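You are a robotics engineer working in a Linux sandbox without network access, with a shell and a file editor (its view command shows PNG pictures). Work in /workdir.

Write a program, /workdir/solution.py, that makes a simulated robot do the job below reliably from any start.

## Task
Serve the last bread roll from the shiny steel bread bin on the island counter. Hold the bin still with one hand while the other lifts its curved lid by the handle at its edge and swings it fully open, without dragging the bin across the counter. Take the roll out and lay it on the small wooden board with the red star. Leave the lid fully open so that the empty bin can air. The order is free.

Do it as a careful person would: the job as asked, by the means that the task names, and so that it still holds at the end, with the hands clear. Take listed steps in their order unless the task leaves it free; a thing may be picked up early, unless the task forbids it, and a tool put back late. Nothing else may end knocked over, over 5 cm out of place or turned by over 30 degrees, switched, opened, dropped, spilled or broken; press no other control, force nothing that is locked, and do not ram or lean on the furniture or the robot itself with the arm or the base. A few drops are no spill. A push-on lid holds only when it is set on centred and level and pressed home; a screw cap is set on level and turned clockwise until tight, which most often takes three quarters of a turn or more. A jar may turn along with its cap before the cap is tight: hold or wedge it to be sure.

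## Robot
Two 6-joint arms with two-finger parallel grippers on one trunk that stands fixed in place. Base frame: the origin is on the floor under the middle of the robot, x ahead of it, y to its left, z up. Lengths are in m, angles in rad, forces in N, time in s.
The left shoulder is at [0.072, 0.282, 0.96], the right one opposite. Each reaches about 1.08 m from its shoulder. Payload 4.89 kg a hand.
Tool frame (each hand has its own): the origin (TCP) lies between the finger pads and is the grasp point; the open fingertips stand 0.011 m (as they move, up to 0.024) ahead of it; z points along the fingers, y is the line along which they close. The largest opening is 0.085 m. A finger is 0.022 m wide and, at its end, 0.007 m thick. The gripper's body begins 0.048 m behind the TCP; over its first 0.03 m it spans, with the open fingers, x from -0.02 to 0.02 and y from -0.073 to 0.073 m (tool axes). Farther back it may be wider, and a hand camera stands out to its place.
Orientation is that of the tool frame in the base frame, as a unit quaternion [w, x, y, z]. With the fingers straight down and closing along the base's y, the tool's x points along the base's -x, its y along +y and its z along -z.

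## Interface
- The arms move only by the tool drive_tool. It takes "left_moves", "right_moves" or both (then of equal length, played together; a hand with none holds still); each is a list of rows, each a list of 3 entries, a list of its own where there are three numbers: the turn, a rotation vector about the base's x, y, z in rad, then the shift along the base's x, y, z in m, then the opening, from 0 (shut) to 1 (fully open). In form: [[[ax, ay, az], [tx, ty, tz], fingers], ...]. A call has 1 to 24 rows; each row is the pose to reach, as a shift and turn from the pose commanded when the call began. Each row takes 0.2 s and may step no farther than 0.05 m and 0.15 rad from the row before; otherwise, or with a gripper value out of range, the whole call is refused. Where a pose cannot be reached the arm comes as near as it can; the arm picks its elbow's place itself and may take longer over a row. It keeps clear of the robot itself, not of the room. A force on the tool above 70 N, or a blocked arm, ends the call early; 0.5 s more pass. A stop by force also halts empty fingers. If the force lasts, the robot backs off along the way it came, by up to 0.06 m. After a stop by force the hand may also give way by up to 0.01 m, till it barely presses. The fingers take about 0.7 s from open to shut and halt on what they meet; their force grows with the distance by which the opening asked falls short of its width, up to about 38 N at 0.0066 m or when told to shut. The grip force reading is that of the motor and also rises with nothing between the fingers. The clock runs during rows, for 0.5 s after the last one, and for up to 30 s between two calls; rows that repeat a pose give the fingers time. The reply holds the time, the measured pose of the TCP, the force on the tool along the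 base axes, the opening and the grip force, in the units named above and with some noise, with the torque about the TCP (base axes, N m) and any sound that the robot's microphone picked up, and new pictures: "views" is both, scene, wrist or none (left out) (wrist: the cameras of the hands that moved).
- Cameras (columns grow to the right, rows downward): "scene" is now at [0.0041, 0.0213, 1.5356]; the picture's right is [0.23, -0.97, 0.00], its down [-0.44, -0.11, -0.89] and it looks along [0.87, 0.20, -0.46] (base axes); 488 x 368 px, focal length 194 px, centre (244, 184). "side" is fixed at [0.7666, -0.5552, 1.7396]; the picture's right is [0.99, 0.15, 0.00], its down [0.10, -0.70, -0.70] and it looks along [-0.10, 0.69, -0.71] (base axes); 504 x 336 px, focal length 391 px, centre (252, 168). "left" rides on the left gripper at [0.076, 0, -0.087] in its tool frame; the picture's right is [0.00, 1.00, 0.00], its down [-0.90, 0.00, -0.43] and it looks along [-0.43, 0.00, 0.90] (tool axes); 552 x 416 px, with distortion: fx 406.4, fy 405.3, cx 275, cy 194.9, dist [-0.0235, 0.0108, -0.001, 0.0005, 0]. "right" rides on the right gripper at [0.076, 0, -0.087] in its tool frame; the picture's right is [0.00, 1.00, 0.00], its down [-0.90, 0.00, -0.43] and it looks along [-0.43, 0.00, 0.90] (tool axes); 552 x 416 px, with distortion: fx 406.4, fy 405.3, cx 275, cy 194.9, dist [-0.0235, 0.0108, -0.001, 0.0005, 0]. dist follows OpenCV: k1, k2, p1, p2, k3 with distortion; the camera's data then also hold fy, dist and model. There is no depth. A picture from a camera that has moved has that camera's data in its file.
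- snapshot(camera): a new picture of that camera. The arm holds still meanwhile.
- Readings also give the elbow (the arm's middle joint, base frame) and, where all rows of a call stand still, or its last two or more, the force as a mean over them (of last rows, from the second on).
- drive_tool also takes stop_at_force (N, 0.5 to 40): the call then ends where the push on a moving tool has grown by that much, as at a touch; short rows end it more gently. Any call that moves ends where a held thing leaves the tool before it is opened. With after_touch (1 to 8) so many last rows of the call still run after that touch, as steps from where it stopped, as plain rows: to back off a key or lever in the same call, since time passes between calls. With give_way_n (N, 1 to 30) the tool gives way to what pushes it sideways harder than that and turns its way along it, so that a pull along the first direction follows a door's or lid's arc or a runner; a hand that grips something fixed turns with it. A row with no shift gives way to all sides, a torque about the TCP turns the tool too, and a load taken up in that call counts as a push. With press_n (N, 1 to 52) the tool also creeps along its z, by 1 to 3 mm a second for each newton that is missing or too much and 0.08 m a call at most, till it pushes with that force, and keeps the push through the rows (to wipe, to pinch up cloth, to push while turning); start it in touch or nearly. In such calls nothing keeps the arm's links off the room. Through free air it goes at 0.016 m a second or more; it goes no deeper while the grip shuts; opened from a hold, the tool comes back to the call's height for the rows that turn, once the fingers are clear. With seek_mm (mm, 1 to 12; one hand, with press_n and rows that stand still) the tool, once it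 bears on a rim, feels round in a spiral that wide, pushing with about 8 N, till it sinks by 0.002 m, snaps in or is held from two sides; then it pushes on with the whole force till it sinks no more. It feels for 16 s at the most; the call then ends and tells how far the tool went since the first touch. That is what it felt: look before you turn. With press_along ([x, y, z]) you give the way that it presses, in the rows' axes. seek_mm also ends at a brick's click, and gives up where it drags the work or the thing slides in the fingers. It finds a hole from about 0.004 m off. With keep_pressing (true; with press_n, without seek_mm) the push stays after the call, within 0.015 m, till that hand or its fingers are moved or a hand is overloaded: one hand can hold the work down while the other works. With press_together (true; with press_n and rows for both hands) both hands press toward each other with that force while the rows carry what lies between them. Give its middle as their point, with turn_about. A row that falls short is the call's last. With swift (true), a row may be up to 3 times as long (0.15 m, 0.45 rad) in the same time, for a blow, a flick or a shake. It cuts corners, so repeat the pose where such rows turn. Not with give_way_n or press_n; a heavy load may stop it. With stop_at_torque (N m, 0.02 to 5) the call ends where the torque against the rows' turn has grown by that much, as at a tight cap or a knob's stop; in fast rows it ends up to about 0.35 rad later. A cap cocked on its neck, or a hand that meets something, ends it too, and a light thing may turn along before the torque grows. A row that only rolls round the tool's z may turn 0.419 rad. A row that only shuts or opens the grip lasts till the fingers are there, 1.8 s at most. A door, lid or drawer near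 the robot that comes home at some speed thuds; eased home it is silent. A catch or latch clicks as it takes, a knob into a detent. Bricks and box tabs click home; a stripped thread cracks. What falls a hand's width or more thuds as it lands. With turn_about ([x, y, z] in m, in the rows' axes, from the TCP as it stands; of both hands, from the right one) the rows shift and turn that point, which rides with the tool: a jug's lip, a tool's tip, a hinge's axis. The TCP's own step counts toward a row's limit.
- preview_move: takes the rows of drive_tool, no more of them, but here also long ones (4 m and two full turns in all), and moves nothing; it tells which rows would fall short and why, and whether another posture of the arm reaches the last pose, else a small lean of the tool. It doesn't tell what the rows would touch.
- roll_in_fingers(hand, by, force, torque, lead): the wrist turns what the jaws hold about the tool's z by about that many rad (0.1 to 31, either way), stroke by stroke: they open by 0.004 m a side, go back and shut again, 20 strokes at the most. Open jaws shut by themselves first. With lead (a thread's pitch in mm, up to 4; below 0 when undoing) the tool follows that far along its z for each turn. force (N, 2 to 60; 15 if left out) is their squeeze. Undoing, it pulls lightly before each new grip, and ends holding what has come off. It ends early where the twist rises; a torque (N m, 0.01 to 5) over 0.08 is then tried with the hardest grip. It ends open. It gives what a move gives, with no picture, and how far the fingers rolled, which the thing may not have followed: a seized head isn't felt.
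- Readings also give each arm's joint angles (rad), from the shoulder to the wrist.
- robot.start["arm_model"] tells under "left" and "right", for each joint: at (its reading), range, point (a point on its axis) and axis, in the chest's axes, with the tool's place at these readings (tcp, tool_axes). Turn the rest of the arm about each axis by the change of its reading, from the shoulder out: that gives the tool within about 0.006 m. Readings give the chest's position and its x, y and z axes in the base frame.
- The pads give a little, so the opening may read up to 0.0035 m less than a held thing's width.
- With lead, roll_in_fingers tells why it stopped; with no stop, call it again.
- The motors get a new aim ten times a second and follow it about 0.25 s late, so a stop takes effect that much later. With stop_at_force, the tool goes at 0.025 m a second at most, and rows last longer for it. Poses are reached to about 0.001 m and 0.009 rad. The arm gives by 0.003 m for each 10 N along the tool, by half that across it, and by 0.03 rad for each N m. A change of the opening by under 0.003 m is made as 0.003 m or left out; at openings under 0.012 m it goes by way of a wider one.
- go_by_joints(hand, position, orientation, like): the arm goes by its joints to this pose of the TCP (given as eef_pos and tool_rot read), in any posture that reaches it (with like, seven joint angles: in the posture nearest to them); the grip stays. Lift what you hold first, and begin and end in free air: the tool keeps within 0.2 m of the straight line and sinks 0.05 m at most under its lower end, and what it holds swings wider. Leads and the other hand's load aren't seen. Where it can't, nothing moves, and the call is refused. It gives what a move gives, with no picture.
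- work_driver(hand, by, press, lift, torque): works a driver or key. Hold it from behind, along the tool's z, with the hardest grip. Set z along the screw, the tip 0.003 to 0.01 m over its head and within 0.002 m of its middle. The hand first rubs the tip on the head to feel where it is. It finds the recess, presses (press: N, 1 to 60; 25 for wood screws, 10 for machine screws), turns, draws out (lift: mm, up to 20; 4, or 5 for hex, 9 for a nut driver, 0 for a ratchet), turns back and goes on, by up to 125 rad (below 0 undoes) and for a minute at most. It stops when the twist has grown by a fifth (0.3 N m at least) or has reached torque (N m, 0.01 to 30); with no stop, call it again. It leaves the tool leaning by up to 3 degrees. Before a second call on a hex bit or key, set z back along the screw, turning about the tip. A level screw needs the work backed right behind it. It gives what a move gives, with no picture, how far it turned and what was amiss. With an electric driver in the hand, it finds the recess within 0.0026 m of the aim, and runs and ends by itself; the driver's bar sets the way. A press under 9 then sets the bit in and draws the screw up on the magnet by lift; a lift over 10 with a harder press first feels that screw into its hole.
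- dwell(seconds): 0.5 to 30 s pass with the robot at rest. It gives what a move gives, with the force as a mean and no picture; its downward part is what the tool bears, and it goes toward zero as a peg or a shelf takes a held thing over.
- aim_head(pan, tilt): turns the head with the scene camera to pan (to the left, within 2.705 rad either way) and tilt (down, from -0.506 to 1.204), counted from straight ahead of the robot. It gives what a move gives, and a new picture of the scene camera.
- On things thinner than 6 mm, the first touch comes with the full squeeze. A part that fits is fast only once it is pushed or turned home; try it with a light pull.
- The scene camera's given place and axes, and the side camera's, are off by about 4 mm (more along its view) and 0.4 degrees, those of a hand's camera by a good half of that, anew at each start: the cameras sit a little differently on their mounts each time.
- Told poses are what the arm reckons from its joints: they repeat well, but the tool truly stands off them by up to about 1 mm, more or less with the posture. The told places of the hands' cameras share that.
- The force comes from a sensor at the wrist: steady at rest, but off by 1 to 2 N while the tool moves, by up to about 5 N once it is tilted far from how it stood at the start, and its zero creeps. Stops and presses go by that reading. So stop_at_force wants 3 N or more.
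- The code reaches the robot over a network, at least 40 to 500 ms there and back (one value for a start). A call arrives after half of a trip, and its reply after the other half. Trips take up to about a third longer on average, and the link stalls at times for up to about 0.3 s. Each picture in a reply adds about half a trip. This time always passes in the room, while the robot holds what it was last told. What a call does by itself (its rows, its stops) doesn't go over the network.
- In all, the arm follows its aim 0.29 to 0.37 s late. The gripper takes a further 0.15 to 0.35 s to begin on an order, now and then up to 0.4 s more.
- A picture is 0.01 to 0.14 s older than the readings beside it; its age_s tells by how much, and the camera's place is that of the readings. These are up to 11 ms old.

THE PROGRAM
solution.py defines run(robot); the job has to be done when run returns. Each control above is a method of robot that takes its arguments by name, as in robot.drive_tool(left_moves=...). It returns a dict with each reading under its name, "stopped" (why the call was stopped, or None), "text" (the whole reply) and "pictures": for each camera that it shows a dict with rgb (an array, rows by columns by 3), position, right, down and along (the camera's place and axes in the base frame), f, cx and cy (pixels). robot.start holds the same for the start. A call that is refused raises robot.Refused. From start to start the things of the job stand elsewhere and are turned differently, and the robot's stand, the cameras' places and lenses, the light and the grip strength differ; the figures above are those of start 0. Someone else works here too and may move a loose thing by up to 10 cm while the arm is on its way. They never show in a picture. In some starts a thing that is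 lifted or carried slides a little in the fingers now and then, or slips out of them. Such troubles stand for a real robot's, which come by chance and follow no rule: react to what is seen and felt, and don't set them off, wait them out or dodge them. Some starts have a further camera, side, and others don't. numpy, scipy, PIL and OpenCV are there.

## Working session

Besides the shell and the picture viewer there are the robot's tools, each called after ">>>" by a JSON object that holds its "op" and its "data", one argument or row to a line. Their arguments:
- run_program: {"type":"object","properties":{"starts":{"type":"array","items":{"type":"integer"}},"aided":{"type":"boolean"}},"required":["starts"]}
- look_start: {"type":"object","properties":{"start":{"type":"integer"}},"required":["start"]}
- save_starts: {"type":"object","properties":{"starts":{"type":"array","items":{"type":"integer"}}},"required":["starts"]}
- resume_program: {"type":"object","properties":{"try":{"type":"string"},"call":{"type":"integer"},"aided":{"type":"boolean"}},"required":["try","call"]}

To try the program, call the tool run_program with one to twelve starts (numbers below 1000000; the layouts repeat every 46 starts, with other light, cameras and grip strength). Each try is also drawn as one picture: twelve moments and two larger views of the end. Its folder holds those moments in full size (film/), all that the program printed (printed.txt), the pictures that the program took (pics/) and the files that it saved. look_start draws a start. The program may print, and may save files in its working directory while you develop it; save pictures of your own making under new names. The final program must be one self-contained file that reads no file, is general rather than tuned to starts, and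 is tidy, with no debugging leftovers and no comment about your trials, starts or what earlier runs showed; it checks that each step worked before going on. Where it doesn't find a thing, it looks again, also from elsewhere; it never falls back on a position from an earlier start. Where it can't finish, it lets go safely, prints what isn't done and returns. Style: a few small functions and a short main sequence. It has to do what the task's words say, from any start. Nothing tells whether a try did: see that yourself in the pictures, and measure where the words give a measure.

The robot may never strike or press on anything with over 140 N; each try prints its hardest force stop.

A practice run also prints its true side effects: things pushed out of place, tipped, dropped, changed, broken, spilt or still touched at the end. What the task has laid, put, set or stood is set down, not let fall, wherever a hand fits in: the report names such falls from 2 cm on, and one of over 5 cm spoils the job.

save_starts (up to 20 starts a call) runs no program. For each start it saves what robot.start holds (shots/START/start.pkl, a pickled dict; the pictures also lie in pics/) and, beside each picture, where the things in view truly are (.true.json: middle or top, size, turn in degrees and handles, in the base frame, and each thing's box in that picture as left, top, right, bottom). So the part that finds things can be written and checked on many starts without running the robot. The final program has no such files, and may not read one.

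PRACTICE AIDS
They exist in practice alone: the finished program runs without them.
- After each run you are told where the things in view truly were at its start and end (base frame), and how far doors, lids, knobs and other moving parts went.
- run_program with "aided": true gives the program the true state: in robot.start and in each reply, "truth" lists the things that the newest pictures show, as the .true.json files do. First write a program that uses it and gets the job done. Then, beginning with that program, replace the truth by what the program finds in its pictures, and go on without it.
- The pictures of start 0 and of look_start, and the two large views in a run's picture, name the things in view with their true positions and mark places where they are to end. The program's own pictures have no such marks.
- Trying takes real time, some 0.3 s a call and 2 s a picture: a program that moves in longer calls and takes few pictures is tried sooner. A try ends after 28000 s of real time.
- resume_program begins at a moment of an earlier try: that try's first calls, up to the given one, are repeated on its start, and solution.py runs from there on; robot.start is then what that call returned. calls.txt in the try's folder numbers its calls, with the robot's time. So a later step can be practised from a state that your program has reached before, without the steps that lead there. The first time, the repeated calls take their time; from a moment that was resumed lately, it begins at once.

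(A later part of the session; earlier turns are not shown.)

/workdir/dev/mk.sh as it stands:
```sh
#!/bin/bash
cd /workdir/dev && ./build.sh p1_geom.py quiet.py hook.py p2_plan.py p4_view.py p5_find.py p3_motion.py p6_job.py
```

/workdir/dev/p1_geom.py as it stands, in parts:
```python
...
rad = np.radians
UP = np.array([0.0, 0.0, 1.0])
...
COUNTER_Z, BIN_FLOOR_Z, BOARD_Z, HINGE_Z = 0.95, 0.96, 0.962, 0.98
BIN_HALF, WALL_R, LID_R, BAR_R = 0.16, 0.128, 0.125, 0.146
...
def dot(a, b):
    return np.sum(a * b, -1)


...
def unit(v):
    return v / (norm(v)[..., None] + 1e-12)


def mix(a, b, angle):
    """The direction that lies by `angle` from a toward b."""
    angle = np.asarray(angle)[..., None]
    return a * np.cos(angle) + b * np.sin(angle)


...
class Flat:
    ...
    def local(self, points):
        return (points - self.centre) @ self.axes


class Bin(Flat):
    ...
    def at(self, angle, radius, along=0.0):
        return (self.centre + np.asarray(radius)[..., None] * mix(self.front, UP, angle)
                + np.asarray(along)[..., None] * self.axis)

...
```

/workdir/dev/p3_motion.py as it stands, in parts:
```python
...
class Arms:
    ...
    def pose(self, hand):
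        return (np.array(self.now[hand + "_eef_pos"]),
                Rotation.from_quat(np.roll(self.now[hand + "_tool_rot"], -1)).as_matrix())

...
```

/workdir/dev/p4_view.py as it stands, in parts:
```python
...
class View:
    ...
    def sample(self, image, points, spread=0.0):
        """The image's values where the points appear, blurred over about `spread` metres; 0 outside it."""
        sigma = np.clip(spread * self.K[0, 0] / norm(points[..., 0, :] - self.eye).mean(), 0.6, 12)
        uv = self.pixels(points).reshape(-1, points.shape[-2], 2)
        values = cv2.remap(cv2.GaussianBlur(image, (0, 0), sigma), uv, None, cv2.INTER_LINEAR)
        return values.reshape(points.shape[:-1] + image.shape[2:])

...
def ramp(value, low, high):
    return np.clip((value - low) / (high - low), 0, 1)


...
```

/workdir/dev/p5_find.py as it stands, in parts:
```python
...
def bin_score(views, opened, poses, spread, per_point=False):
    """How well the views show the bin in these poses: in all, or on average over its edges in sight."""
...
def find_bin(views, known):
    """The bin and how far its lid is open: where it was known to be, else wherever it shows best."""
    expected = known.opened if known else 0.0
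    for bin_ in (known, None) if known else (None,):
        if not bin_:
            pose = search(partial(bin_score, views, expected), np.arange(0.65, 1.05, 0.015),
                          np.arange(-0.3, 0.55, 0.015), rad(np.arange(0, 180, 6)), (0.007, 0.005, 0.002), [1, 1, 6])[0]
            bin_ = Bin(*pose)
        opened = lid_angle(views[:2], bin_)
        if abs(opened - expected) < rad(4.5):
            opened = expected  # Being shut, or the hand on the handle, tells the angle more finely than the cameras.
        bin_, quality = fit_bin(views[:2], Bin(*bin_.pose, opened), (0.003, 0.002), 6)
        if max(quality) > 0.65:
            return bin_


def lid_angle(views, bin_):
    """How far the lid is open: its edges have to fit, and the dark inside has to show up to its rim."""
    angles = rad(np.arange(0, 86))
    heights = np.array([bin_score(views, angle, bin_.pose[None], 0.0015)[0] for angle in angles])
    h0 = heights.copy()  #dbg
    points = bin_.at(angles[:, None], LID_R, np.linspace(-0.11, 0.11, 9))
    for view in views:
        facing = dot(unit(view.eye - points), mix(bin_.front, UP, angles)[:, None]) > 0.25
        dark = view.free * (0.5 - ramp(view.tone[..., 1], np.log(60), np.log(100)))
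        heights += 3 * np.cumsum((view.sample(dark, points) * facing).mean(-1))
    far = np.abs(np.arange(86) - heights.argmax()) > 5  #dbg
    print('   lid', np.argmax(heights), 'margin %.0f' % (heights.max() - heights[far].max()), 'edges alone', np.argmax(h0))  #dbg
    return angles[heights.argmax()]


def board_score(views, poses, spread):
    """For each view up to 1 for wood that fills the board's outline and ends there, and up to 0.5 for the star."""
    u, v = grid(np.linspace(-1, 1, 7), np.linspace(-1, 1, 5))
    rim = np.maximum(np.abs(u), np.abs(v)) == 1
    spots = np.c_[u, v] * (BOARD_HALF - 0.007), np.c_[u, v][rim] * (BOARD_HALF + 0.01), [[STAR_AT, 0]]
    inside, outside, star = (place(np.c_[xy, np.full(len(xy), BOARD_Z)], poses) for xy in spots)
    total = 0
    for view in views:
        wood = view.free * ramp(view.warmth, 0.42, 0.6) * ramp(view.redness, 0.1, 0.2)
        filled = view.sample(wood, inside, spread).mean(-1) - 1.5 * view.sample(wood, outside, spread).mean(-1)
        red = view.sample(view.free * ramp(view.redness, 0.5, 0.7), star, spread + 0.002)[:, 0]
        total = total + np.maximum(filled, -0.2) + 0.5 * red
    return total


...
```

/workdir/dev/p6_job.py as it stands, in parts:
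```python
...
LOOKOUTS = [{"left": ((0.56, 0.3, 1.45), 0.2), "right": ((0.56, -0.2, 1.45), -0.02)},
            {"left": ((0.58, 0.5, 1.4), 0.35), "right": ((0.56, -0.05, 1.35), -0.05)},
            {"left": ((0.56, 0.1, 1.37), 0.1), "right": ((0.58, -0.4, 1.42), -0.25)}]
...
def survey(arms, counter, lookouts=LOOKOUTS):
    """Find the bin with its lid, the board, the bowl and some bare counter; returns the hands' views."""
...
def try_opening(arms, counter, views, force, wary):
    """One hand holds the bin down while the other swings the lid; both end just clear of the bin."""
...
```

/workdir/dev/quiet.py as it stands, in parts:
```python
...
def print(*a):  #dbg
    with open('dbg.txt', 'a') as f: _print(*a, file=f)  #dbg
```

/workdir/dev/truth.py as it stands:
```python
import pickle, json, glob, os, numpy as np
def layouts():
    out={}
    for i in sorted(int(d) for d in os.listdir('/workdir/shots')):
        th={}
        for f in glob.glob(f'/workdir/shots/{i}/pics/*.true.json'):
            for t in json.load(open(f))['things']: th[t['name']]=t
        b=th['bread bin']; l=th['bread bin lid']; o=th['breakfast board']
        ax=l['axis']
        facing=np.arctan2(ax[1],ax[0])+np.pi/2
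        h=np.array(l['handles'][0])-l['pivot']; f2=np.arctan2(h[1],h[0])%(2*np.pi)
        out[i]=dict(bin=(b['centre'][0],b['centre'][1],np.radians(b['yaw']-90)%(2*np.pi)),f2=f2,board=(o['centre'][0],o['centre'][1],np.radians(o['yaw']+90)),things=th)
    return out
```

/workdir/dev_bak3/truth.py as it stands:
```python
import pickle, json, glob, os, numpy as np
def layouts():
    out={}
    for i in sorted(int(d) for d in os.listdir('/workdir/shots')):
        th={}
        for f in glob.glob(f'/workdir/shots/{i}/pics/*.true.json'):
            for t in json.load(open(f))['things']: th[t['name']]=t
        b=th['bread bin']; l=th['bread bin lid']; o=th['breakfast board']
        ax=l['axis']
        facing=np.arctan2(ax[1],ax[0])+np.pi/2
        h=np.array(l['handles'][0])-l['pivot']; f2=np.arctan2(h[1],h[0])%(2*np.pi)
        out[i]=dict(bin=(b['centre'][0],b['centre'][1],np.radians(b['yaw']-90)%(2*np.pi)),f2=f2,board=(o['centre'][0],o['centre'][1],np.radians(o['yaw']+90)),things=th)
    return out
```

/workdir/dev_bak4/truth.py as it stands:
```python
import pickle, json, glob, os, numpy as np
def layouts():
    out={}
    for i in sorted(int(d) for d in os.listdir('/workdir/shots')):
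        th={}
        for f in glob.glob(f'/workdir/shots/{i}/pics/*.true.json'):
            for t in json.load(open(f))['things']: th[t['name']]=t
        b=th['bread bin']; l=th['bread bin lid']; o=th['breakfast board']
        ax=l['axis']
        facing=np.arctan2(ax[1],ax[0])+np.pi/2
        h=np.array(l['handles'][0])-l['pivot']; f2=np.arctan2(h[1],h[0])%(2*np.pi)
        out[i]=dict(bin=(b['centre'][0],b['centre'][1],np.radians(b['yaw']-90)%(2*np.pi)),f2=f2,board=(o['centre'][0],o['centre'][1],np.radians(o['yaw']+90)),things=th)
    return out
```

```bash
cd /workdir/dev && cat p6_job.py; cat l2.py; cat l3.py
```

```text
from p3_motion import *  #dev


# ---------------------------------------------------------------- the job

# For each hand: where its camera stands and the y that it looks at. The later ones serve to look again.
LOOKOUTS = [{"left": ((0.56, 0.3, 1.45), 0.2), "right": ((0.56, -0.2, 1.45), -0.02)},
            {"left": ((0.58, 0.5, 1.4), 0.35), "right": ((0.56, -0.05, 1.35), -0.05)},
            {"left": ((0.56, 0.1, 1.37), 0.1), "right": ((0.58, -0.4, 1.42), -0.25)}]
FULLY_OPEN = LID_TRAVEL - rad(2)


def stand_back(arms, counter, hands=(*SIDE,), lookout=LOOKOUTS[0]):
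    """Bring the hands, open, to where they are clear of everything and overlook the counter."""
    for hand in hands * 2:
        eye, y = lookout[hand]
        p, R = camera_pose(np.array(eye), np.array([0.85, y, HINGE_Z]), [-1, 0, 0])
        if norm(arms.pose(hand)[0] - p) > 0.012:
            if holds_roll(arms, hand):
                here, axes = arms.pose(hand)
                set_down(arms, hand, np.r_[here[:2], counter.height(here) + ROLL_RISE], axes)
            arms.width[hand] = JAW
            arms.travel(hand, p, R, counter.distance)


def survey(arms, counter, lookouts=LOOKOUTS):
    """Find the bin with its lid, the board, the bowl and some bare counter; returns the hands' views."""
    print('SURVEY')  #dbg
    views = []
    for lookout in lookouts:
        stand_back(arms, counter, lookout=lookout)
        views = arms.look() + views
        bin_, board = find_bin(views, counter.bin), find_board(views)
        if bin_ and board:
            counter.bin, counter.board = bin_, board
            counter.bowl = counter.bowl or find_bowl(views, bin_)
            counter.bare = bare_spots(views[:2], counter)
            return views[:2]
    raise Unfinished("the board is not to be seen" if bin_ else "the bread bin is not to be seen")


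def hold_bin(arms, hand, p, R):
    """Press the shut fingertips down on the rim of an end wall. False if they did not meet it."""
    if not (arms.line(hand, p + 0.008 * UP, R, step=0.005, stop_at_force=8) and arms.touch(hand, p - 0.008 * UP, 4)):
        return False
    free, still = arms.force_at_rest(hand), [np.array([part] * 8) for part in arms.aim[hand]]
    arms.follow(hand, *still, press_n=32, press_along=[0, 0, -1], keep_pressing=True)
    print('   hold', np.round(arms.pose(hand)[0] - p, 4), arms.force_at_rest(hand) - free)  #dbg
    return (arms.force_at_rest(hand) - free)[2] > 10


def on_handle(arms, hand):
    """Whether the shut fingers stand as far apart as the handle's bar is thick."""
    return 0.004 < arms.now[hand + "_gripper_width"] < 0.012


def swing_to(arms, hand, bin_, how, last, step, force):
    """Swing the lid on to the angle `last`, or until it resists with that force. False if the handle is not held."""
    arms.grip(hand, 0.014)  # A fresh grip, so that no strain builds up against the hinge.
    arms.grip(hand, 0)
    if on_handle(arms, hand):
        angles = np.arange(last, bin_.opened + step / 2, -step)[::-1]
        arms.follow(hand, *swing_pose(bin_, *how, angles), stop_at_force=force)
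    if not on_handle(arms, hand):
        return False
    p, R = arms.pose(hand)
    front, _, height = bin_.local(p + (fingertip(0.01) - 0.011) * R[:, 2])
    bin_.opened = float(np.clip(np.arctan2(height, front) - BAR_SHUT, 0, LID_TRAVEL))
    print('   swing %.1f' % np.degrees(np.arctan2(height, front) - BAR_SHUT), arms.now[hand + "_gripper_width"], arms.now[hand + "_contact_force"])  #dbg
    return True


def swing_lid(arms, hand, bin_, how, force):
    """Take the handle and swing the lid, in stretches and at last slowly, until its stop is felt."""
    if not arms.line(hand, *swing_pose(bin_, *how, bin_.opened), step=0.004, stop_at_force=6):
        return
    for last in rad([27, 54, 79]):
        if bin_.opened < last - rad(2):
            if not swing_to(arms, hand, bin_, how, last, rad(2), force) or bin_.opened < last - rad(3):
                return
    for share in (0.27, 0.33, 0.4, 0.55, 0.8):
        before = bin_.opened
        if not swing_to(arms, hand, bin_, how, LID_TRAVEL + rad(1.5), rad(0.4), share * force):
            return
        if bin_.opened > LID_TRAVEL - rad(1 if bin_.opened < before + rad(0.4) else 0.3):
            return


def try_opening(arms, counter, views, force, wary):
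    """One hand holds the bin down while the other swings the lid; both end just clear of the bin."""
    cost, holder, opener, hold, swing = plan_opening(counter)
    print('OPEN', cost, holder, np.round(hold, 2), np.round(swing, 2))  #dbg
    if cost >= HOPELESS:
        raise Unfinished("the hands cannot reach the bin and its handle together")
    (p, R), (bar_p, bar_R) = hold_pose(counter.bin, *hold), swing_pose(counter.bin, *swing, counter.bin.opened)
    arms.width.update({holder: 0.0, opener: 0.026})
    if not (arms.travel(opener, bar_p - 0.09 * bar_R[:, 2], bar_R, counter.distance)
            and arms.travel(holder, p + 0.06 * UP, R, counter.distance)):
        return
    seen = refit_bin(arms.look([holder, opener]), views, counter.bin)
    if wary and not seen:
        return
    counter.bin = seen or counter.bin
    if hold_bin(arms, holder, *hold_pose(counter.bin, *hold)):
        swing_lid(arms, opener, counter.bin, swing, force)
        arms.grip(opener, 0.022)
        arms.line(opener, arms.aim[opener][0] - 0.05 * arms.aim[opener][1][:, 2])
    arms.line(holder, arms.aim[holder][0] + 0.06 * UP)


def open_bin(arms, counter, enough=FULLY_OPEN):
    """Open the lid, more firmly at each attempt, until the cameras show it fully open; returns the last views."""
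    views = survey(arms, counter)
    for attempt, force in enumerate((15, 15, 20, 28, 40)):
        if counter.bin.opened < FULLY_OPEN:
            try_opening(arms, counter, views, force, wary=attempt < 2)
            views = survey(arms, counter)
    if counter.bin.opened < enough:
        raise Unfinished("the lid is not fully open")
    return views


def locate_roll(arms, counter, views):
    """Look at the roll from close by: where the views suggest it, in the bin, on the board; else survey anew."""
    print('LOCATE')  #dbg
    for lookout in LOOKOUTS[1:] + [None]:
        guess = find_roll(views, counter)
        for target in [thing.centre for thing in (guess, counter.bin, Flat(*counter.board.pose, HINGE_Z)) if thing]:
            looks = {hand: plan_look(hand, target, counter, arms.joints(hand)) for hand in SIDE}
            hand = min(looks, key=lambda hand: looks[hand][0])
            print('   look', hand, '%.2f' % looks[hand][0])  #dbg
            stand_back(arms, counter, (OTHER[hand],))
            if looks[hand][0] < HOPELESS and arms.travel(hand, *looks[hand][1:], counter.distance):
                roll = find_roll(arms.look([hand]), counter)
                if roll:
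                    return roll
        if lookout:
            views = survey(arms, counter, [lookout] + LOOKOUTS)
    raise Unfinished("the roll is not to be seen")


def holds_roll(arms, hand):
    """Whether the fingers, half shut and at rest, feel something between them."""
    if arms.half_shut(hand): print('   holds', arms.now[hand + "_gripper_width"], [arms.robot.dwell(seconds=0.5)[hand + "_finger_force"] for _ in range(3)])  #dbg
    return arms.half_shut(hand) and any(arms.rest()[hand + "_finger_force"] > 0.4 for _ in range(3))


def pick_roll(arms, counter, roll, plan, wary):
    """Reach in along the plan's path, take the roll gently and come out again. True if it is then held."""
    hand, path, passed = plan.hand, plan.path, []
    stand_back(arms, counter, (OTHER[hand],))
    if not arms.travel(hand, path[3], plan.R, counter.distance):
        return False
    for k in (2, 1, 0):
        if k == 0 and wary:
            shift = np.abs((find_roll(arms.look([hand]), counter, roll.centre, -1).centre - roll.centre) @ plan.R)
            print('   shift', np.round(shift, 4))  #dbg
            if (shift > [0.02, 0.008, 0.02]).any():
                break
        passed.append(path[k + 1])
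        arms.line(hand, path[k], plan.R, step=0.005, stop_at_force=5)
        if norm(arms.pose(hand)[0] - path[k]) > 0.007:
            break
    else:
        arms.grip(hand, SQUEEZE * 2 * norm(plan.R[:, 1] @ roll.axes * ROLL_HALF))
    for p in reversed(passed):
        arms.line(hand, p, step=0.012)
    return holds_roll(arms, hand)


def set_down(arms, hand, p, R):
    """Lower the roll from above p until it is borne, let go of it and withdraw. False if nothing bears it."""
    if not arms.line(hand, p + 0.02 * UP, R, step=0.004, stop_at_force=5):
        arms.line(hand, arms.aim[hand][0] + 0.008 * UP)
    borne = arms.touch(hand, p - 0.025 * UP, 3)
    print('   set down', borne, np.round(arms.pose(hand)[0] - p, 4))  #dbg
    if borne:
        arms.grip(hand, JAW)
    arms.line(hand, above(*arms.aim[hand]), step=0.01)
    return borne


def lay_roll(arms, counter, hand, offset, R, detour):
    """Bring the held roll over the board, check that the board is still there, and set the roll down."""
    for _ in range(3):
        spots = landing_spots(counter, detour)
        (p,), (drop_R,), (cost,) = plan_drop(hand, offset[None], R[None], spots, counter.distance)
        print('LAY', np.round(p, 3), '%.2f' % cost)  #dbg
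        if cost >= HOPELESS or not arms.travel(hand, above(p, drop_R), drop_R, counter.distance, 0.025):
            return False
        if not holds_roll(arms, hand):
            return False
        board = find_board(arms.look(), counter.board)
        if board is counter.board:
            return set_down(arms, hand, p, drop_R)
        if not board:
            return False
        counter.board = board
    return False


def move_roll(arms, counter, roll, wary):
    """Carry the roll to the board or, if no hand can, to where the other one can take it. True if it was set down."""
    detour = 2 if counter.bin.holds(roll.centre) else 50
    plan = plan_carry(roll, landing_spots(counter), counter)
    if plan.cost > detour:
        plan = plan_carry(roll, landing_spots(counter, detour), counter)
    print('CARRY', plan.hand, '%.2f' % plan.cost)  #dbg
    if plan.cost >= HOPELESS:
        raise Unfinished("no hand can take the roll where it lies")
    if not pick_roll(arms, counter, roll, plan, wary):
        return False
    if lay_roll(arms, counter, plan.hand, plan.path[0] - roll.centre, plan.R, detour):
        return True
    if holds_roll(arms, plan.hand) and arms.travel(plan.hand, plan.path[3], plan.R, counter.distance):
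        for p in plan.path[2:0:-1]:
            arms.line(plan.hand, p, step=0.005, stop_at_force=5)
        set_down(arms, plan.hand, plan.path[0], plan.R)
    return False


def serve_roll(arms, counter, views):
    """Move the roll until it has been set down and is seen lying well on the board."""
    laid = False
    for attempt in range(7):
        roll = locate_roll(arms, counter, views)
        if laid and counter.on_board(roll.centre, 0.025):
            return
        laid = attempt < 6 and move_roll(arms, counter, roll, wary=attempt < 2)
        views = survey(arms, counter)
    raise Unfinished("the roll is not on the board")


def run(robot):
    arms, counter = Arms(robot), Counter()
    hook(arms)  #dbg
    left_to_do = "open the lid and lay the roll on the board"
    try:
        views = open_bin(arms, counter, enough=rad(75))
        left_to_do = "lay the roll on the board"
        serve_roll(arms, counter, views)
        left_to_do = "leave the lid fully open"
        open_bin(arms, counter)
        print("Done: the roll lies on the board and the lid is fully open.")
    except (Unfinished, robot.Refused) as reason:
        print(f"Could not {left_to_do}: {reason}")
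        stand_back(arms, counter)
import glob, os, re
from l1 import *
from truth import layouts
LAY=layouts(); part=int(sys.argv[1]); angles=rad(np.arange(0,86)); out=[]
def curves(vs,b):
    edges=np.array([bin_score(vs,a,b.pose[None],0.0015)[0] for a in angles]); points=b.at(angles[:,None],LID_R,np.linspace(-0.11,0.11,9)); old=new=0
    for v in vs:
        sight=unit(v.eye-points); facing=dot(sight,mix(b.front,UP,angles)[:,None])>0.25
        inside=b.local(points-sight*((points[...,2]-HINGE_Z)/sight[...,2])[...,None])[...,0]<LID_R
        d=v.sample(v.free*(0.5-ramp(v.tone[...,1],np.log(60),np.log(100))),points)
        old=old+3*np.cumsum((d*facing).mean(-1)); new=new+3*np.cumsum((d*facing*inside).mean(-1))
    return edges,old,new
runs=[os.path.basename(os.path.dirname(f)) for f in sorted(glob.glob('../runs/*/log.pkl'))]
runs=[r for r in runs if r[:3]!='020'][part::2]
for run in runs:
    i=int(re.search(r'start(\d+)',run).group(1))%46; L=load(run); b=Bin(*LAY[i]['bin'])
    sv=[k for k,e in enumerate(L) if e['tag']=='survey' and e['cam']=='left' and L[k+1]['cam']=='right']
    if len(sv)<3: continue
    for k,true in ((sv[0],0),(sv[-1],82)):
        try: vs=[vw(L[k]),vw(L[k+1])]
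        except KeyError: continue
        bb=fit_bin(vs,Bin(*b.pose,rad(true)),(0.003,0.002),6)[0]
        out.append((run,true,*curves(vs,bb)))
for d in sorted(glob.glob('../runs/04[3-6]_*'))[part::2]:
    run=os.path.basename(d); i=int(re.search(r'start(\d+)',run).group(1))%46; b=Bin(*LAY[i]['bin'])
    l=sorted(glob.glob(d+'/pics/*_left.png')); r=sorted(glob.glob(d+'/pics/*_right.png'))
    for k,true in ((1,0),(-1,82)):
        vs=[View(pic(run,os.path.basename(f[k])[:-4])) for f in (l,r)]
        bb=fit_bin(vs,Bin(*b.pose,rad(true)),(0.003,0.002),6)[0]
        out.append((run,true,*curves(vs,bb)))
pickle.dump(out,open(f'lid{part}.pkl','wb'))
import pickle, numpy as np
o=pickle.load(open('lid0.pkl','rb'))+pickle.load(open('lid1.pkl','rb')); a=np.arange(86)
for true in (0,82):
    rows=[]
    for run,t,e,old,new in o:
        if t==true:
            near=abs(a-t)<4.5; rows.append((run,*[(h[near].max()-h[~near].max()) for h in (e+old,e+new)],(e+new)[~near].argmax()))
    v=np.array([r[1:3] for r in rows]); print(true,len(v),'old',np.percentile(v[:,0],[0,2,10,50]).round(),'new',np.percentile(v[:,1],[0,2,10,50]).round())
    for r in sorted(rows,key=lambda r:min(r[1:3]))[:8]: print('   %s old %.0f new %.0f %d'%r)
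```

```bash
cd /workdir/dev && cat l1.py; python3 - <<'E'
import re
s=open('l2.py').read()
s=s.replace("runs=[r for r in runs if r[:3]!='020'][part::2]","runs=[r for r in runs if r[:3]!='020' and r[:3]>='010'][part::2]")
s=s.replace("""    sv=[k for""","""    if not L or not isinstance(L[0],dict) or 'tag' not in L[0]: continue
    sv=[k for""")
s=s.replace("L[k+1]['cam']=='right'","k+1<len(L) and L[k+1]['cam']=='right'")
open('l2.py','w').write(s)
E
export OMP_NUM_THREADS=1; nproc; time (python3 l2.py 0 > /tmp/l2a.txt 2>&1 & python3 l2.py 1 > /tmp/l2b.txt 2>&1; wait); tail -3 /tmp/l2a.txt /tmp/l2b.txt; python3 l3.py
```

```text
import json, sys, p5_find, p4_view
from ov import *
p5_find.print=p4_view.print=lambda *a:None
np.set_printoptions(precision=0,suppress=True,linewidth=200)
def pic(run,n):
    d=json.load(open(f'/workdir/runs/{run}/pics/{n}.json')); d['rgb']=cv2.imread(f'/workdir/runs/{run}/pics/{n}.png')[...,::-1].copy(); return d
if __name__=='__main__':
    run='046_start2342'; vs=[View(pic(run,n)) for n in ('056_left','057_right')]; b=Bin(0.8242,0.2153,1.8782)
    angles=rad(np.arange(0,86))
    for v in vs:
        print('edges',np.array([bin_score([v],a,b.pose[None],0.0015)[0] for a in angles])[60:])
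        points=b.at(angles[:,None],LID_R,np.linspace(-0.11,0.11,9)); facing=dot(unit(v.eye-points),mix(b.front,UP,angles)[:,None])>0.25
        dark=v.free*(0.5-ramp(v.tone[...,1],np.log(60),np.log(100)))
        print('dark ',(3*np.cumsum((v.sample(dark,points)*facing).mean(-1)))[60:])
    ims=[]
    for a in (82,68):
      for v in vs:
        im=show(v,2); P,T,F,r=bin_edges(rad(a)); P=place(P,b.pose[None])[0]; F=place(F,b.pose[None],0)[0]
        dots(im,v,P[dot(F,unit(v.eye-P))>0.1],(0,0,255),2)
        c=(v.pixels(b.centre+0.06*UP)*2).astype(int); ims.append(np.pad(im,((400,400),(400,400),(0,0)))[c[1]+400-330:c[1]+400+330,c[0]+400-330:c[0]+400+330])
    save(ims,2)
1
0 120 old [19. 22. 35. 51.] new [19. 22. 35. 51.]
   045_start2327 old 19 new 19 2
   046_start2342 old 19 new 19 10
   016_start210 old 22 new 22 11
   044_start2312 old 22 new 22 11
   045_start2326 old 24 new 24 11
   044_start2309 old 26 new 26 11
   043_start2314 old 28 new 28 2
   013_start12 old 28 new 28 11
82 120 old [-252. -100.    9.   46.] new [-252.  -99.   25.   46.]
   018_start488 old -252 new -252 1
   018_start442 old -248 new -248 1
   013_start15 old -153 new -153 3
   046_start2342 old -13 new 9 67
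   018_start235 old -11 new -11 75
   045_start2327 old 3 new 18 66
   027_start1116 old 3 new 22 66
   013_start12 old 5 new 24 66
real	0m42.498s
user	1m16.683s
sys	0m1.650s
tail: option used in invalid context -- 3
```

```bash
cd /workdir/dev && python3 - <<'E'
s=open('p5_find.py').read()
old=s[s.index('def lid_angle'):s.index('def board_score')]
new='''def lid_angle(views, bin_, expected):
    """How far the lid is open: its edges have to fit, and the dark inside has to show up to its rim."""
    angles = rad(np.arange(0, 86))
    heights = np.array([bin_score(views, angle, bin_.pose[None], 0.0015)[0] for angle in angles])
    h0 = heights.copy()  #dbg
    points = bin_.at(angles[:, None], LID_R, np.linspace(-0.11, 0.11, 9))
    for view in views:
        sight = unit(view.eye - points)
        facing = dot(sight, mix(bin_.front, UP, angles)[:, None]) > 0.25
        inside = bin_.local(points - sight * (points[..., 2:] - HINGE_Z) / sight[..., 2:])[..., 0] < LID_R
        dark = view.free * (0.5 - ramp(view.tone[..., 1], np.log(60), np.log(100)))
        heights += 3 * np.cumsum((view.sample(dark, points) * facing * inside).mean(-1))
    far = np.abs(np.arange(86) - heights.argmax()) > 5  #dbg
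    print('   lid', np.argmax(heights), 'margin %.0f' % (heights.max() - heights[far].max()), 'edges alone', np.argmax(h0))  #dbg
    # Being shut, or the hand on the handle, tells the angle more finely than the cameras, unless they clearly differ.
    as_expected = np.abs(angles - expected) < rad(4.5)
    return expected if heights[as_expected].max() > heights.max() - 8 else angles[heights.argmax()]


'''
s=s.replace(old,new)
s=s.replace('''        opened = lid_angle(views[:2], bin_)
        if abs(opened - expected) < rad(4.5):
            opened = expected  # Being shut, or the hand on the handle, tells the angle more finely than the cameras.
''','''        opened = lid_angle(views[:2], bin_, expected)
''')
open('p5_find.py','w').write(s)
s=open('p6_job.py').read()
s=s.replace('''            try_opening(arms, counter, views, force, wary=attempt < 2)
            views = survey(arms, counter)
''','''            try_opening(arms, counter, views, force, wary=attempt < 2)
            views = survey(arms, counter, LOOKOUTS[attempt % 3:] + LOOKOUTS)
''')
open('p6_job.py','w').write(s)
E
cat p1_geom.py p4_view.py
```

```text
"""Serve the bread roll from the bread bin and leave the bin's lid fully open.

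The things are found by fitting their known shapes to the pictures. One hand presses down on an end wall of the bin
while the other swings the lid by its handle. Then the better placed hand takes the roll gently and lays it on the
board. Each step is checked by touch or by a new look, and is repeated if it did not work.
"""
from collections import namedtuple
from functools import lru_cache, partial, reduce

import cv2
import numpy as np
from scipy.spatial.transform import Rotation

rad = np.radians
UP = np.array([0.0, 0.0, 1.0])
SIDE = {"left": 1.0, "right": -1.0}
OTHER = {"left": "right", "right": "left"}

# The robot: link lengths, and joint ranges less a margin that also keeps off the singular postures.
UPPER_ARM, FOREARM, WRIST_OFFSET, WRIST, HAND, JAW = 0.425, 0.392, 0.134, 0.1, 0.242, 0.085
Q_MIN = np.array([-1.5, -1.2, 0.22, 0.4, 0.3, -2.98])
Q_MAX = np.array([1.5, 1.7, 2.6, 4.4, 2.8, 2.98])
CAMERA_AT, CAMERA_TILT = np.array([0.076, 0.0, -0.087]), np.arcsin(0.43)

# The things: heights in the base frame, radii about the lid's hinge, angles up from the bin's front.
COUNTER_Z, BIN_FLOOR_Z, BOARD_Z, HINGE_Z = 0.95, 0.96, 0.962, 0.98
BIN_HALF, WALL_R, LID_R, BAR_R = 0.16, 0.128, 0.125, 0.146
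BAR_SHUT, LID_TRAVEL = rad(13.2), rad(82)
ROLL_HALF, ROLL_RISE, SQUEEZE = np.array([0.043, 0.033, 0.023]), 0.021, 0.68
BOARD_HALF, STAR_AT = np.array([0.089, 0.054]), 0.06
BOWL_R, BOWL_Z, ABOVE_ALL = 0.145, 1.037, 1.15


# ---------------------------------------------------------------- geometry

def dot(a, b):
    return np.sum(a * b, -1)


def norm(v):
    return np.linalg.norm(v, axis=-1)


def unit(v):
    return v / (norm(v)[..., None] + 1e-12)


def mix(a, b, angle):
    """The direction that lies by `angle` from a toward b."""
    angle = np.asarray(angle)[..., None]
    return a * np.cos(angle) + b * np.sin(angle)


def heading(angle):
    return mix(np.array([1.0, 0, 0]), np.array([0, 1.0, 0]), angle)


def frame(z, x):
    """Tool axes (as columns) with this z and, as nearly as may be, this x."""
    z, x = np.broadcast_arrays(unit(z), x)
    x = unit(x - dot(x, z)[..., None] * z)
    return np.stack([x, np.cross(z, x), z], -1)


def grid(*values):
    """Every combination of the values, one flat array for each."""
    return [g.ravel() for g in np.meshgrid(*values, indexing="ij")]


class Flat:
    """A thing that lies level, with its middle at (x, y, z) and its own x toward yaw."""

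    def __init__(self, x, y, yaw, z):
        self.pose, self.centre, self.axes = np.array([x, y, yaw]), np.array([x, y, z]), frame(UP, heading(yaw))

    def local(self, points):
        return (points - self.centre) @ self.axes


class Bin(Flat):
    """The bread bin, centred on its hinge and facing along its own x, with its lid `opened` by an angle."""

    def __init__(self, x, y, facing, opened=0.0):
        super().__init__(x, y, facing, HINGE_Z)
        self.opened, (self.front, self.axis, _) = opened, self.axes.T

    def at(self, angle, radius, along=0.0):
        return (self.centre + np.asarray(radius)[..., None] * mix(self.front, UP, angle)
                + np.asarray(along)[..., None] * self.axis)

    def holds(self, points):
        return (np.abs(self.local(points)[..., :2]) < [WALL_R, BIN_HALF]).all(-1)

    def distance(self, points, swinging=False):
        """Distance of points from the bin; while the lid swings it counts as solid and without its handle."""
        f, a, h = np.moveaxis(self.local(points), -1, 0)
        r, beyond = np.hypot(f, np.maximum(h, 0)), np.abs(a) - BIN_HALF
        body = r - LID_R
        if self.opened > LID_TRAVEL / 2 and not swinging:
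            edge = np.hypot(f - 0.122 * np.cos(self.opened), h - 0.122 * np.sin(self.opened)) - 0.004
            back = np.where(np.arctan2(np.maximum(h, 0), f) > self.opened, np.abs(r - 0.119) - 0.007, edge)
            sill = slab(np.abs(f - 0.124) - 0.004, h)
            body = np.minimum(np.minimum(back, sill), slab(np.abs(f) - WALL_R, points[..., 2] - BIN_FLOOR_Z))
        bar = np.hypot(f - 0.138 * np.cos(BAR_SHUT + self.opened), h - 0.138 * np.sin(BAR_SHUT + self.opened))
        walls, handle = slab(r - WALL_R, np.abs(beyond + 0.004) - 0.004), slab(bar - 0.013, np.abs(a) - 0.043)
        return np.min([slab(body, beyond), walls] + ([] if swinging else [handle]), 0)


class Counter:
    """What is known of the things on the counter."""

    bin = board = bowl = bare = None

    def height(self, points):
        """The height of what a thing would lie on at these places."""
        return np.where(self.bin.holds(points), BIN_FLOOR_Z, np.where(self.on_board(points), BOARD_Z, COUNTER_Z))

    def on_board(self, points, margin=0.0):
        return (np.abs(self.board.local(points)[..., :2]) < BOARD_HALF - margin).all(-1)

    def distance(self, points, swinging=False):
        """Distance of points from the counter and the things on it; before these are found, from all that is low."""
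        z = points[..., 2]
        parts = [z - COUNTER_Z]
        parts.append(self.bin.distance(points, swinging) if self.bin else slab(0.45 - points[..., 0], z - ABOVE_ALL))
        if self.board:
            parts.append(slab((np.abs(self.board.local(points)[..., :2]) - BOARD_HALF).max(-1), z - BOARD_Z))
        if self.bowl:
            parts.append(slab(norm(self.bowl.local(points)[..., :2]) - BOWL_R - 0.012, z - BOWL_Z - 0.01))
        return np.min(parts, 0)


def slab(a, b):
    """Signed distance from the overlap of two bodies at right angles."""
    return np.hypot(np.maximum(a, 0), np.maximum(b, 0)) + np.minimum(np.maximum(a, b), 0)


# ---------------------------------------------------------------- the arms' model

def shoulder(hand):
    return np.array([0.06, 0.42 * SIDE[hand], 0.96])


def joints_for(hand, p, R):
    """The six joint angles (elbow up) that put the tool at p, R."""
    s, x, z = SIDE[hand], R[..., 0], R[..., 2]
    c = p - HAND * z - shoulder(hand)
    pan = np.arctan2(c[..., 1], c[..., 0]) + s * np.arcsin(np.minimum(WRIST_OFFSET / norm(c[..., :2]), 1))
    out, side = heading(pan), heading(pan + np.pi / 2)
    w = unit(np.cross(z, side))
    u, h = dot(c - WRIST * w, out), (c - WRIST * w)[..., 2]
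    q3 = np.arccos(np.clip((u * u + h * h - UPPER_ARM ** 2 - FOREARM ** 2) / (2 * UPPER_ARM * FOREARM), -1, 1))
    q2 = np.arctan2(u, h) - np.arctan2(FOREARM * np.sin(q3), UPPER_ARM + FOREARM * np.cos(q3))
    q4 = (q2 + q3 + np.pi / 2 - np.arctan2(dot(w, out), w[..., 2]) + 1.3) % (2 * np.pi) - 1.3
    q5 = np.arccos(np.clip(-s * dot(z, side), -1, 1))
    q6 = np.arctan2(s * dot(np.cross(w, x), z), -dot(w, x))
    return np.stack([-s * pan, q2, q3, q4, q5, q6], -1)


def links(hand, q):
    """For joint angles q: the tool's p and R, the elbow, the forearm's end, the inward and the wrist's direction."""
    s, (q1, q2, q3, q4, q5, q6) = SIDE[hand], np.moveaxis(q, -1, 0)
    out, inward = heading(-s * q1), heading(-s * (q1 + np.pi / 2))
    elbow = shoulder(hand) + UPPER_ARM * mix(UP, out, q2)
    end = elbow + FOREARM * mix(UP, out, q2 + q3)
    w = mix(UP, out, q2 + q3 - q4 + np.pi / 2)
    z = mix(inward, s * np.cross(inward, w), -q5)
    R = frame(z, mix(-w, s * np.cross(z, w), q6))
    return end + WRIST_OFFSET * inward + WRIST * w + HAND * z, R, elbow, end, inward, w


def fingertip(width):
    """How far the fingertips stand ahead of the TCP at this opening."""
    return np.sqrt(0.0575 ** 2 - (width / 2 - 0.0057) ** 2) - 0.0333


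def hand_balls(width):
    """The hand as balls (x, y, z, radius) in the tool frame; the first twelve are the finger pads."""
    g, tip = width / 2, fingertip(width)
    knuckle = np.array([0.061 - 0.006 * (1 - width / JAW), -0.064 - 0.022 * width / JAW])
    joint = np.array([g + 0.024, tip - 0.051])
    finger = [(0.007, g + 0.0035, tip - back, 0.004) for back in (0.004, 0.013, 0.022)]
    finger += [(0.005, g + 0.008, tip - 0.031, 0.008), (0.009, g + 0.008, tip - 0.047, 0.011),
               (0.007, *joint, 0.009), (0.005, *(joint + knuckle) / 2, 0.011), (0.005, *knuckle, 0.012)]
    balls = [(x * i, y * j, z, r) for x, y, z, r in finger for i in (1, -1) for j in (1, -1)]
    balls += [(0, 0.022, -0.085, 0.026), (0, -0.022, -0.085, 0.026), (0.05, 0, -0.11, 0.016), (0.083, 0, -0.102, 0.027)]
    flange = [(0.115, 0.042), (0.15, 0.043), (0.19, 0.045), (0.23, 0.048), (0.265, 0.05)]
    return np.array(balls + [(0, 0, -back, r) for back, r in flange])


def arm_balls(hand, q, width):
    """Centres and radii of the balls that make up a hand and its arm."""
    p, R, elbow, end, inward, w = links(hand, q)
    local = hand_balls(width)
    wrist, upper = end + WRIST_OFFSET * inward, elbow + 0.138 * inward
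    balls = [(wrist + t * w, 0.048) for t in (-0.02, 0.02, 0.06)]
    balls += [(end + t * inward, 0.048) for t in (-0.015, 0.03, 0.08)]
    balls += [(end + t * (elbow - end), 0.046 + 0.02 * t) for t in (0.15, 0.3, 0.45, 0.6, 0.8, 1)]
    balls += [(upper + t * (shoulder(hand) - elbow), 0.07) for t in (0, 0.25, 0.5)]
    centres = np.concatenate([p[..., None, :] + local[:, :3] @ np.swapaxes(R, -1, -2),
                              np.stack([c for c, _ in balls], -2)], -2)
    return centres, np.concatenate([local[:, 3], [r for _, r in balls]])


def joint_room(q):
    """How far the nearest joint is from the end of its range; below 0 where the pose is out of reach."""
    return np.minimum(q - Q_MIN, Q_MAX - q).min(-1)


def wrist_room(hand, q, width):
    """How far the hand is from where the robot stops it, lest it meet the end of its own forearm."""
    p, R, _, end, inward, _ = links(hand, q)
    balls = hand_balls(width)
    balls = balls[balls[:, 2] > -0.112]
    return (norm(balls[:, :3] - (end - 0.015 * inward - p)[..., None, :] @ R) - balls[:, 3]).min(-1) - 0.072


def arm_gap(first, second):
    """Least distance between two arms given as balls."""
    (a, ra), (b, rb) = first, second
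    squares = dot(a, a)[..., :, None] + dot(b, b)[..., None, :] - 2 * a @ np.swapaxes(b, -1, -2)
    return (np.sqrt(np.maximum(squares, 0)) - ra[:, None] - rb).min((-1, -2))
from p2_plan import *  #dev


# ---------------------------------------------------------------- seeing

class View:
    """A picture without lens distortion, its camera, and what it shows where the robot is not in the way."""

    def __init__(self, picture, shift=0.0, robot_balls=()):
        self.eye = np.array(picture["position"]) + shift
        self.axes = np.array([picture["right"], picture["down"], picture["along"]])
        fx, fy = picture["f"], picture.get("fy", picture["f"])
        self.K = np.array([[fx, 0, picture["cx"]], [0, fy, picture["cy"]], [0, 0, 1]])
        self.rgb = cv2.undistort(picture["rgb"], self.K, np.array(picture.get("dist", np.zeros(5)))).astype(np.float32)
        self.free = self.unhidden(robot_balls)
        self.tone = cv2.GaussianBlur(np.log(self.rgb + 15), (0, 0), 0.9)
        # Red over blue and red over green, less any cold cast of the camera, which would hide wood and crust.
        warmth, redness = self.tone[..., 0] - self.tone[..., 2], self.tone[..., 0] - self.tone[..., 1]
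        self.warmth = warmth + max(0.1 - np.median(warmth), 0)
        self.redness = redness + max(0.03 - np.median(redness), 0)
        # Each pixel's edge as a vector at twice the gradient's angle, weak and strong edges alike.
        down, right = np.gradient(self.tone, axis=(0, 1))
        edges = np.stack([(right ** 2 - down ** 2).sum(-1), (2 * right * down).sum(-1)], -1)
        self.edges = edges * (self.free / (cv2.GaussianBlur(norm(edges), (0, 0), 3) + 3e-4))[..., None]

    def unhidden(self, robot_balls):
        """1 for each pixel that is off the picture's border and not hidden by the robot, else 0."""
        free = np.pad(np.ones(np.subtract(self.rgb.shape[:2], 12), np.float32), 6)
        shell = unit(np.random.default_rng(0).normal(size=(80, 3)))
        for centres, radii in robot_balls:
            for centre, radius in zip(centres, radii + 0.005):
                if (centre - self.eye) @ self.axes[2] > radius + 0.005:
                    cv2.fillConvexPoly(free, cv2.convexHull(self.pixels(centre + radius * shell).astype(np.int32)), 0)
        return free

    def pixels(self, points):
        p = (points - self.eye).astype(np.float32) @ (self.K @ self.axes).T.astype(np.float32)
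        return p[..., :2] / np.maximum(p[..., 2:], 1e-3)

    def sample(self, image, points, spread=0.0):
        """The image's values where the points appear, blurred over about `spread` metres; 0 outside it."""
        sigma = np.clip(spread * self.K[0, 0] / norm(points[..., 0, :] - self.eye).mean(), 0.6, 12)
        uv = self.pixels(points).reshape(-1, points.shape[-2], 2)
        values = cv2.remap(cv2.GaussianBlur(image, (0, 0), sigma), uv, None, cv2.INTER_LINEAR)
        return values.reshape(points.shape[:-1] + image.shape[2:])

    def agreement(self, points, tangents, spread):
        """How well the picture's edges run along these tangents at these points: about 1 if so, 0 by chance."""
        u, v = np.moveaxis(self.pixels(points + 0.001 * tangents) - self.pixels(points), -1, 0)
        e = self.sample(self.edges, points, spread)
        return (e[..., 0] * (v * v - u * u) - 2 * e[..., 1] * u * v) / (u * u + v * v + 1e-6)


def ramp(value, low, high):
    return np.clip((value - low) / (high - low), 0, 1)


def climb(score, start, spreads, steps):
    """The nearby peak of a score, followed from a blurred match down to a sharp one, and its height."""
    offsets = np.unique(np.stack(grid(*[np.arange(-3, 4)] * 3), -1) * steps, axis=0)
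    for spread in spreads:
        for step in (spread, spread / 3):
            heights = score(start + step * offsets, spread)
            start = start + step * offsets[heights.argmax()]
    return start, heights.max()


def search(score, xs, ys, yaws, spreads, steps):
    """The best pose (x, y, yaw) near the given ones, either way round, and its score."""
    poses = np.stack(grid(xs, ys, yaws), -1)
    heights = np.concatenate([score(part, spreads[0]) for part in np.array_split(poses, len(poses) // 3000 + 1)])
    peaks = []
    for _ in range(3):
        best = poses[heights.argmax()]
        heights[(norm((poses - best)[:, :2]) < 0.025) & (np.abs(np.sin(poses[:, 2] - best[2])) < 0.3)] = -np.inf
        peaks += [climb(score, best + [0, 0, flip], spreads[1:], steps) for flip in (0, np.pi)]
    return max(peaks, key=lambda peak: peak[1])


def place(points, poses, shift=1):
    """Points (or, without shift, directions) of a thing's own frame for each of its poses (x, y, yaw)."""
    return points @ np.swapaxes(frame(UP, heading(poses[:, 2])), 1, 2) + poses[:, None] * [shift, shift, 0]


def strokes(ends, count):
    """Points along straight strokes, given by their ends, and the tangents there."""
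    a, b = np.moveaxis(np.array(ends, float), -2, 0)
    share = (np.arange(count)[:, None, None] + 0.5) / count
    return (a + share * (b - a)).reshape(-1, 3), np.tile(unit(b - a), (count, 1))


def mount_error(picture, p, R):
    """How far a hand's camera sits off its told place (tool axes), from where it sees the open finger pads."""
    x, inner, rubber, outer, root, tip = 0.0112, 0.0427, 0.0444, 0.0494, -0.0261, 0.0085
    pad = np.array([[(x, outer, root), (x, outer, tip)], [(x, rubber, root), (x, rubber, tip)],
                    [(x, rubber, tip), (x, outer, tip)], [(x, rubber, root), (x, outer, root)],
                    [(0.008, inner, 0.0115), (-0.006, inner, 0.0115)],
                    [(-0.0106, inner, -0.014), (-0.0106, inner, 0.0045)]])
    points, tangents = strokes(np.vstack([pad, pad * [1, -1, 1]]), 10)
    view = View(picture)

    def score(errors, spread):
        return view.agreement(p + (points - errors[:, None]) @ R.T, tangents @ R.T, spread).mean(-1)

    error, height = climb(score, np.zeros(3), (0.001, 0.0002), 2.5)
    print('   mount', np.round(error, 4), '%.2f' % height)  #dbg
    return error if height > 1 else np.zeros(3)
```

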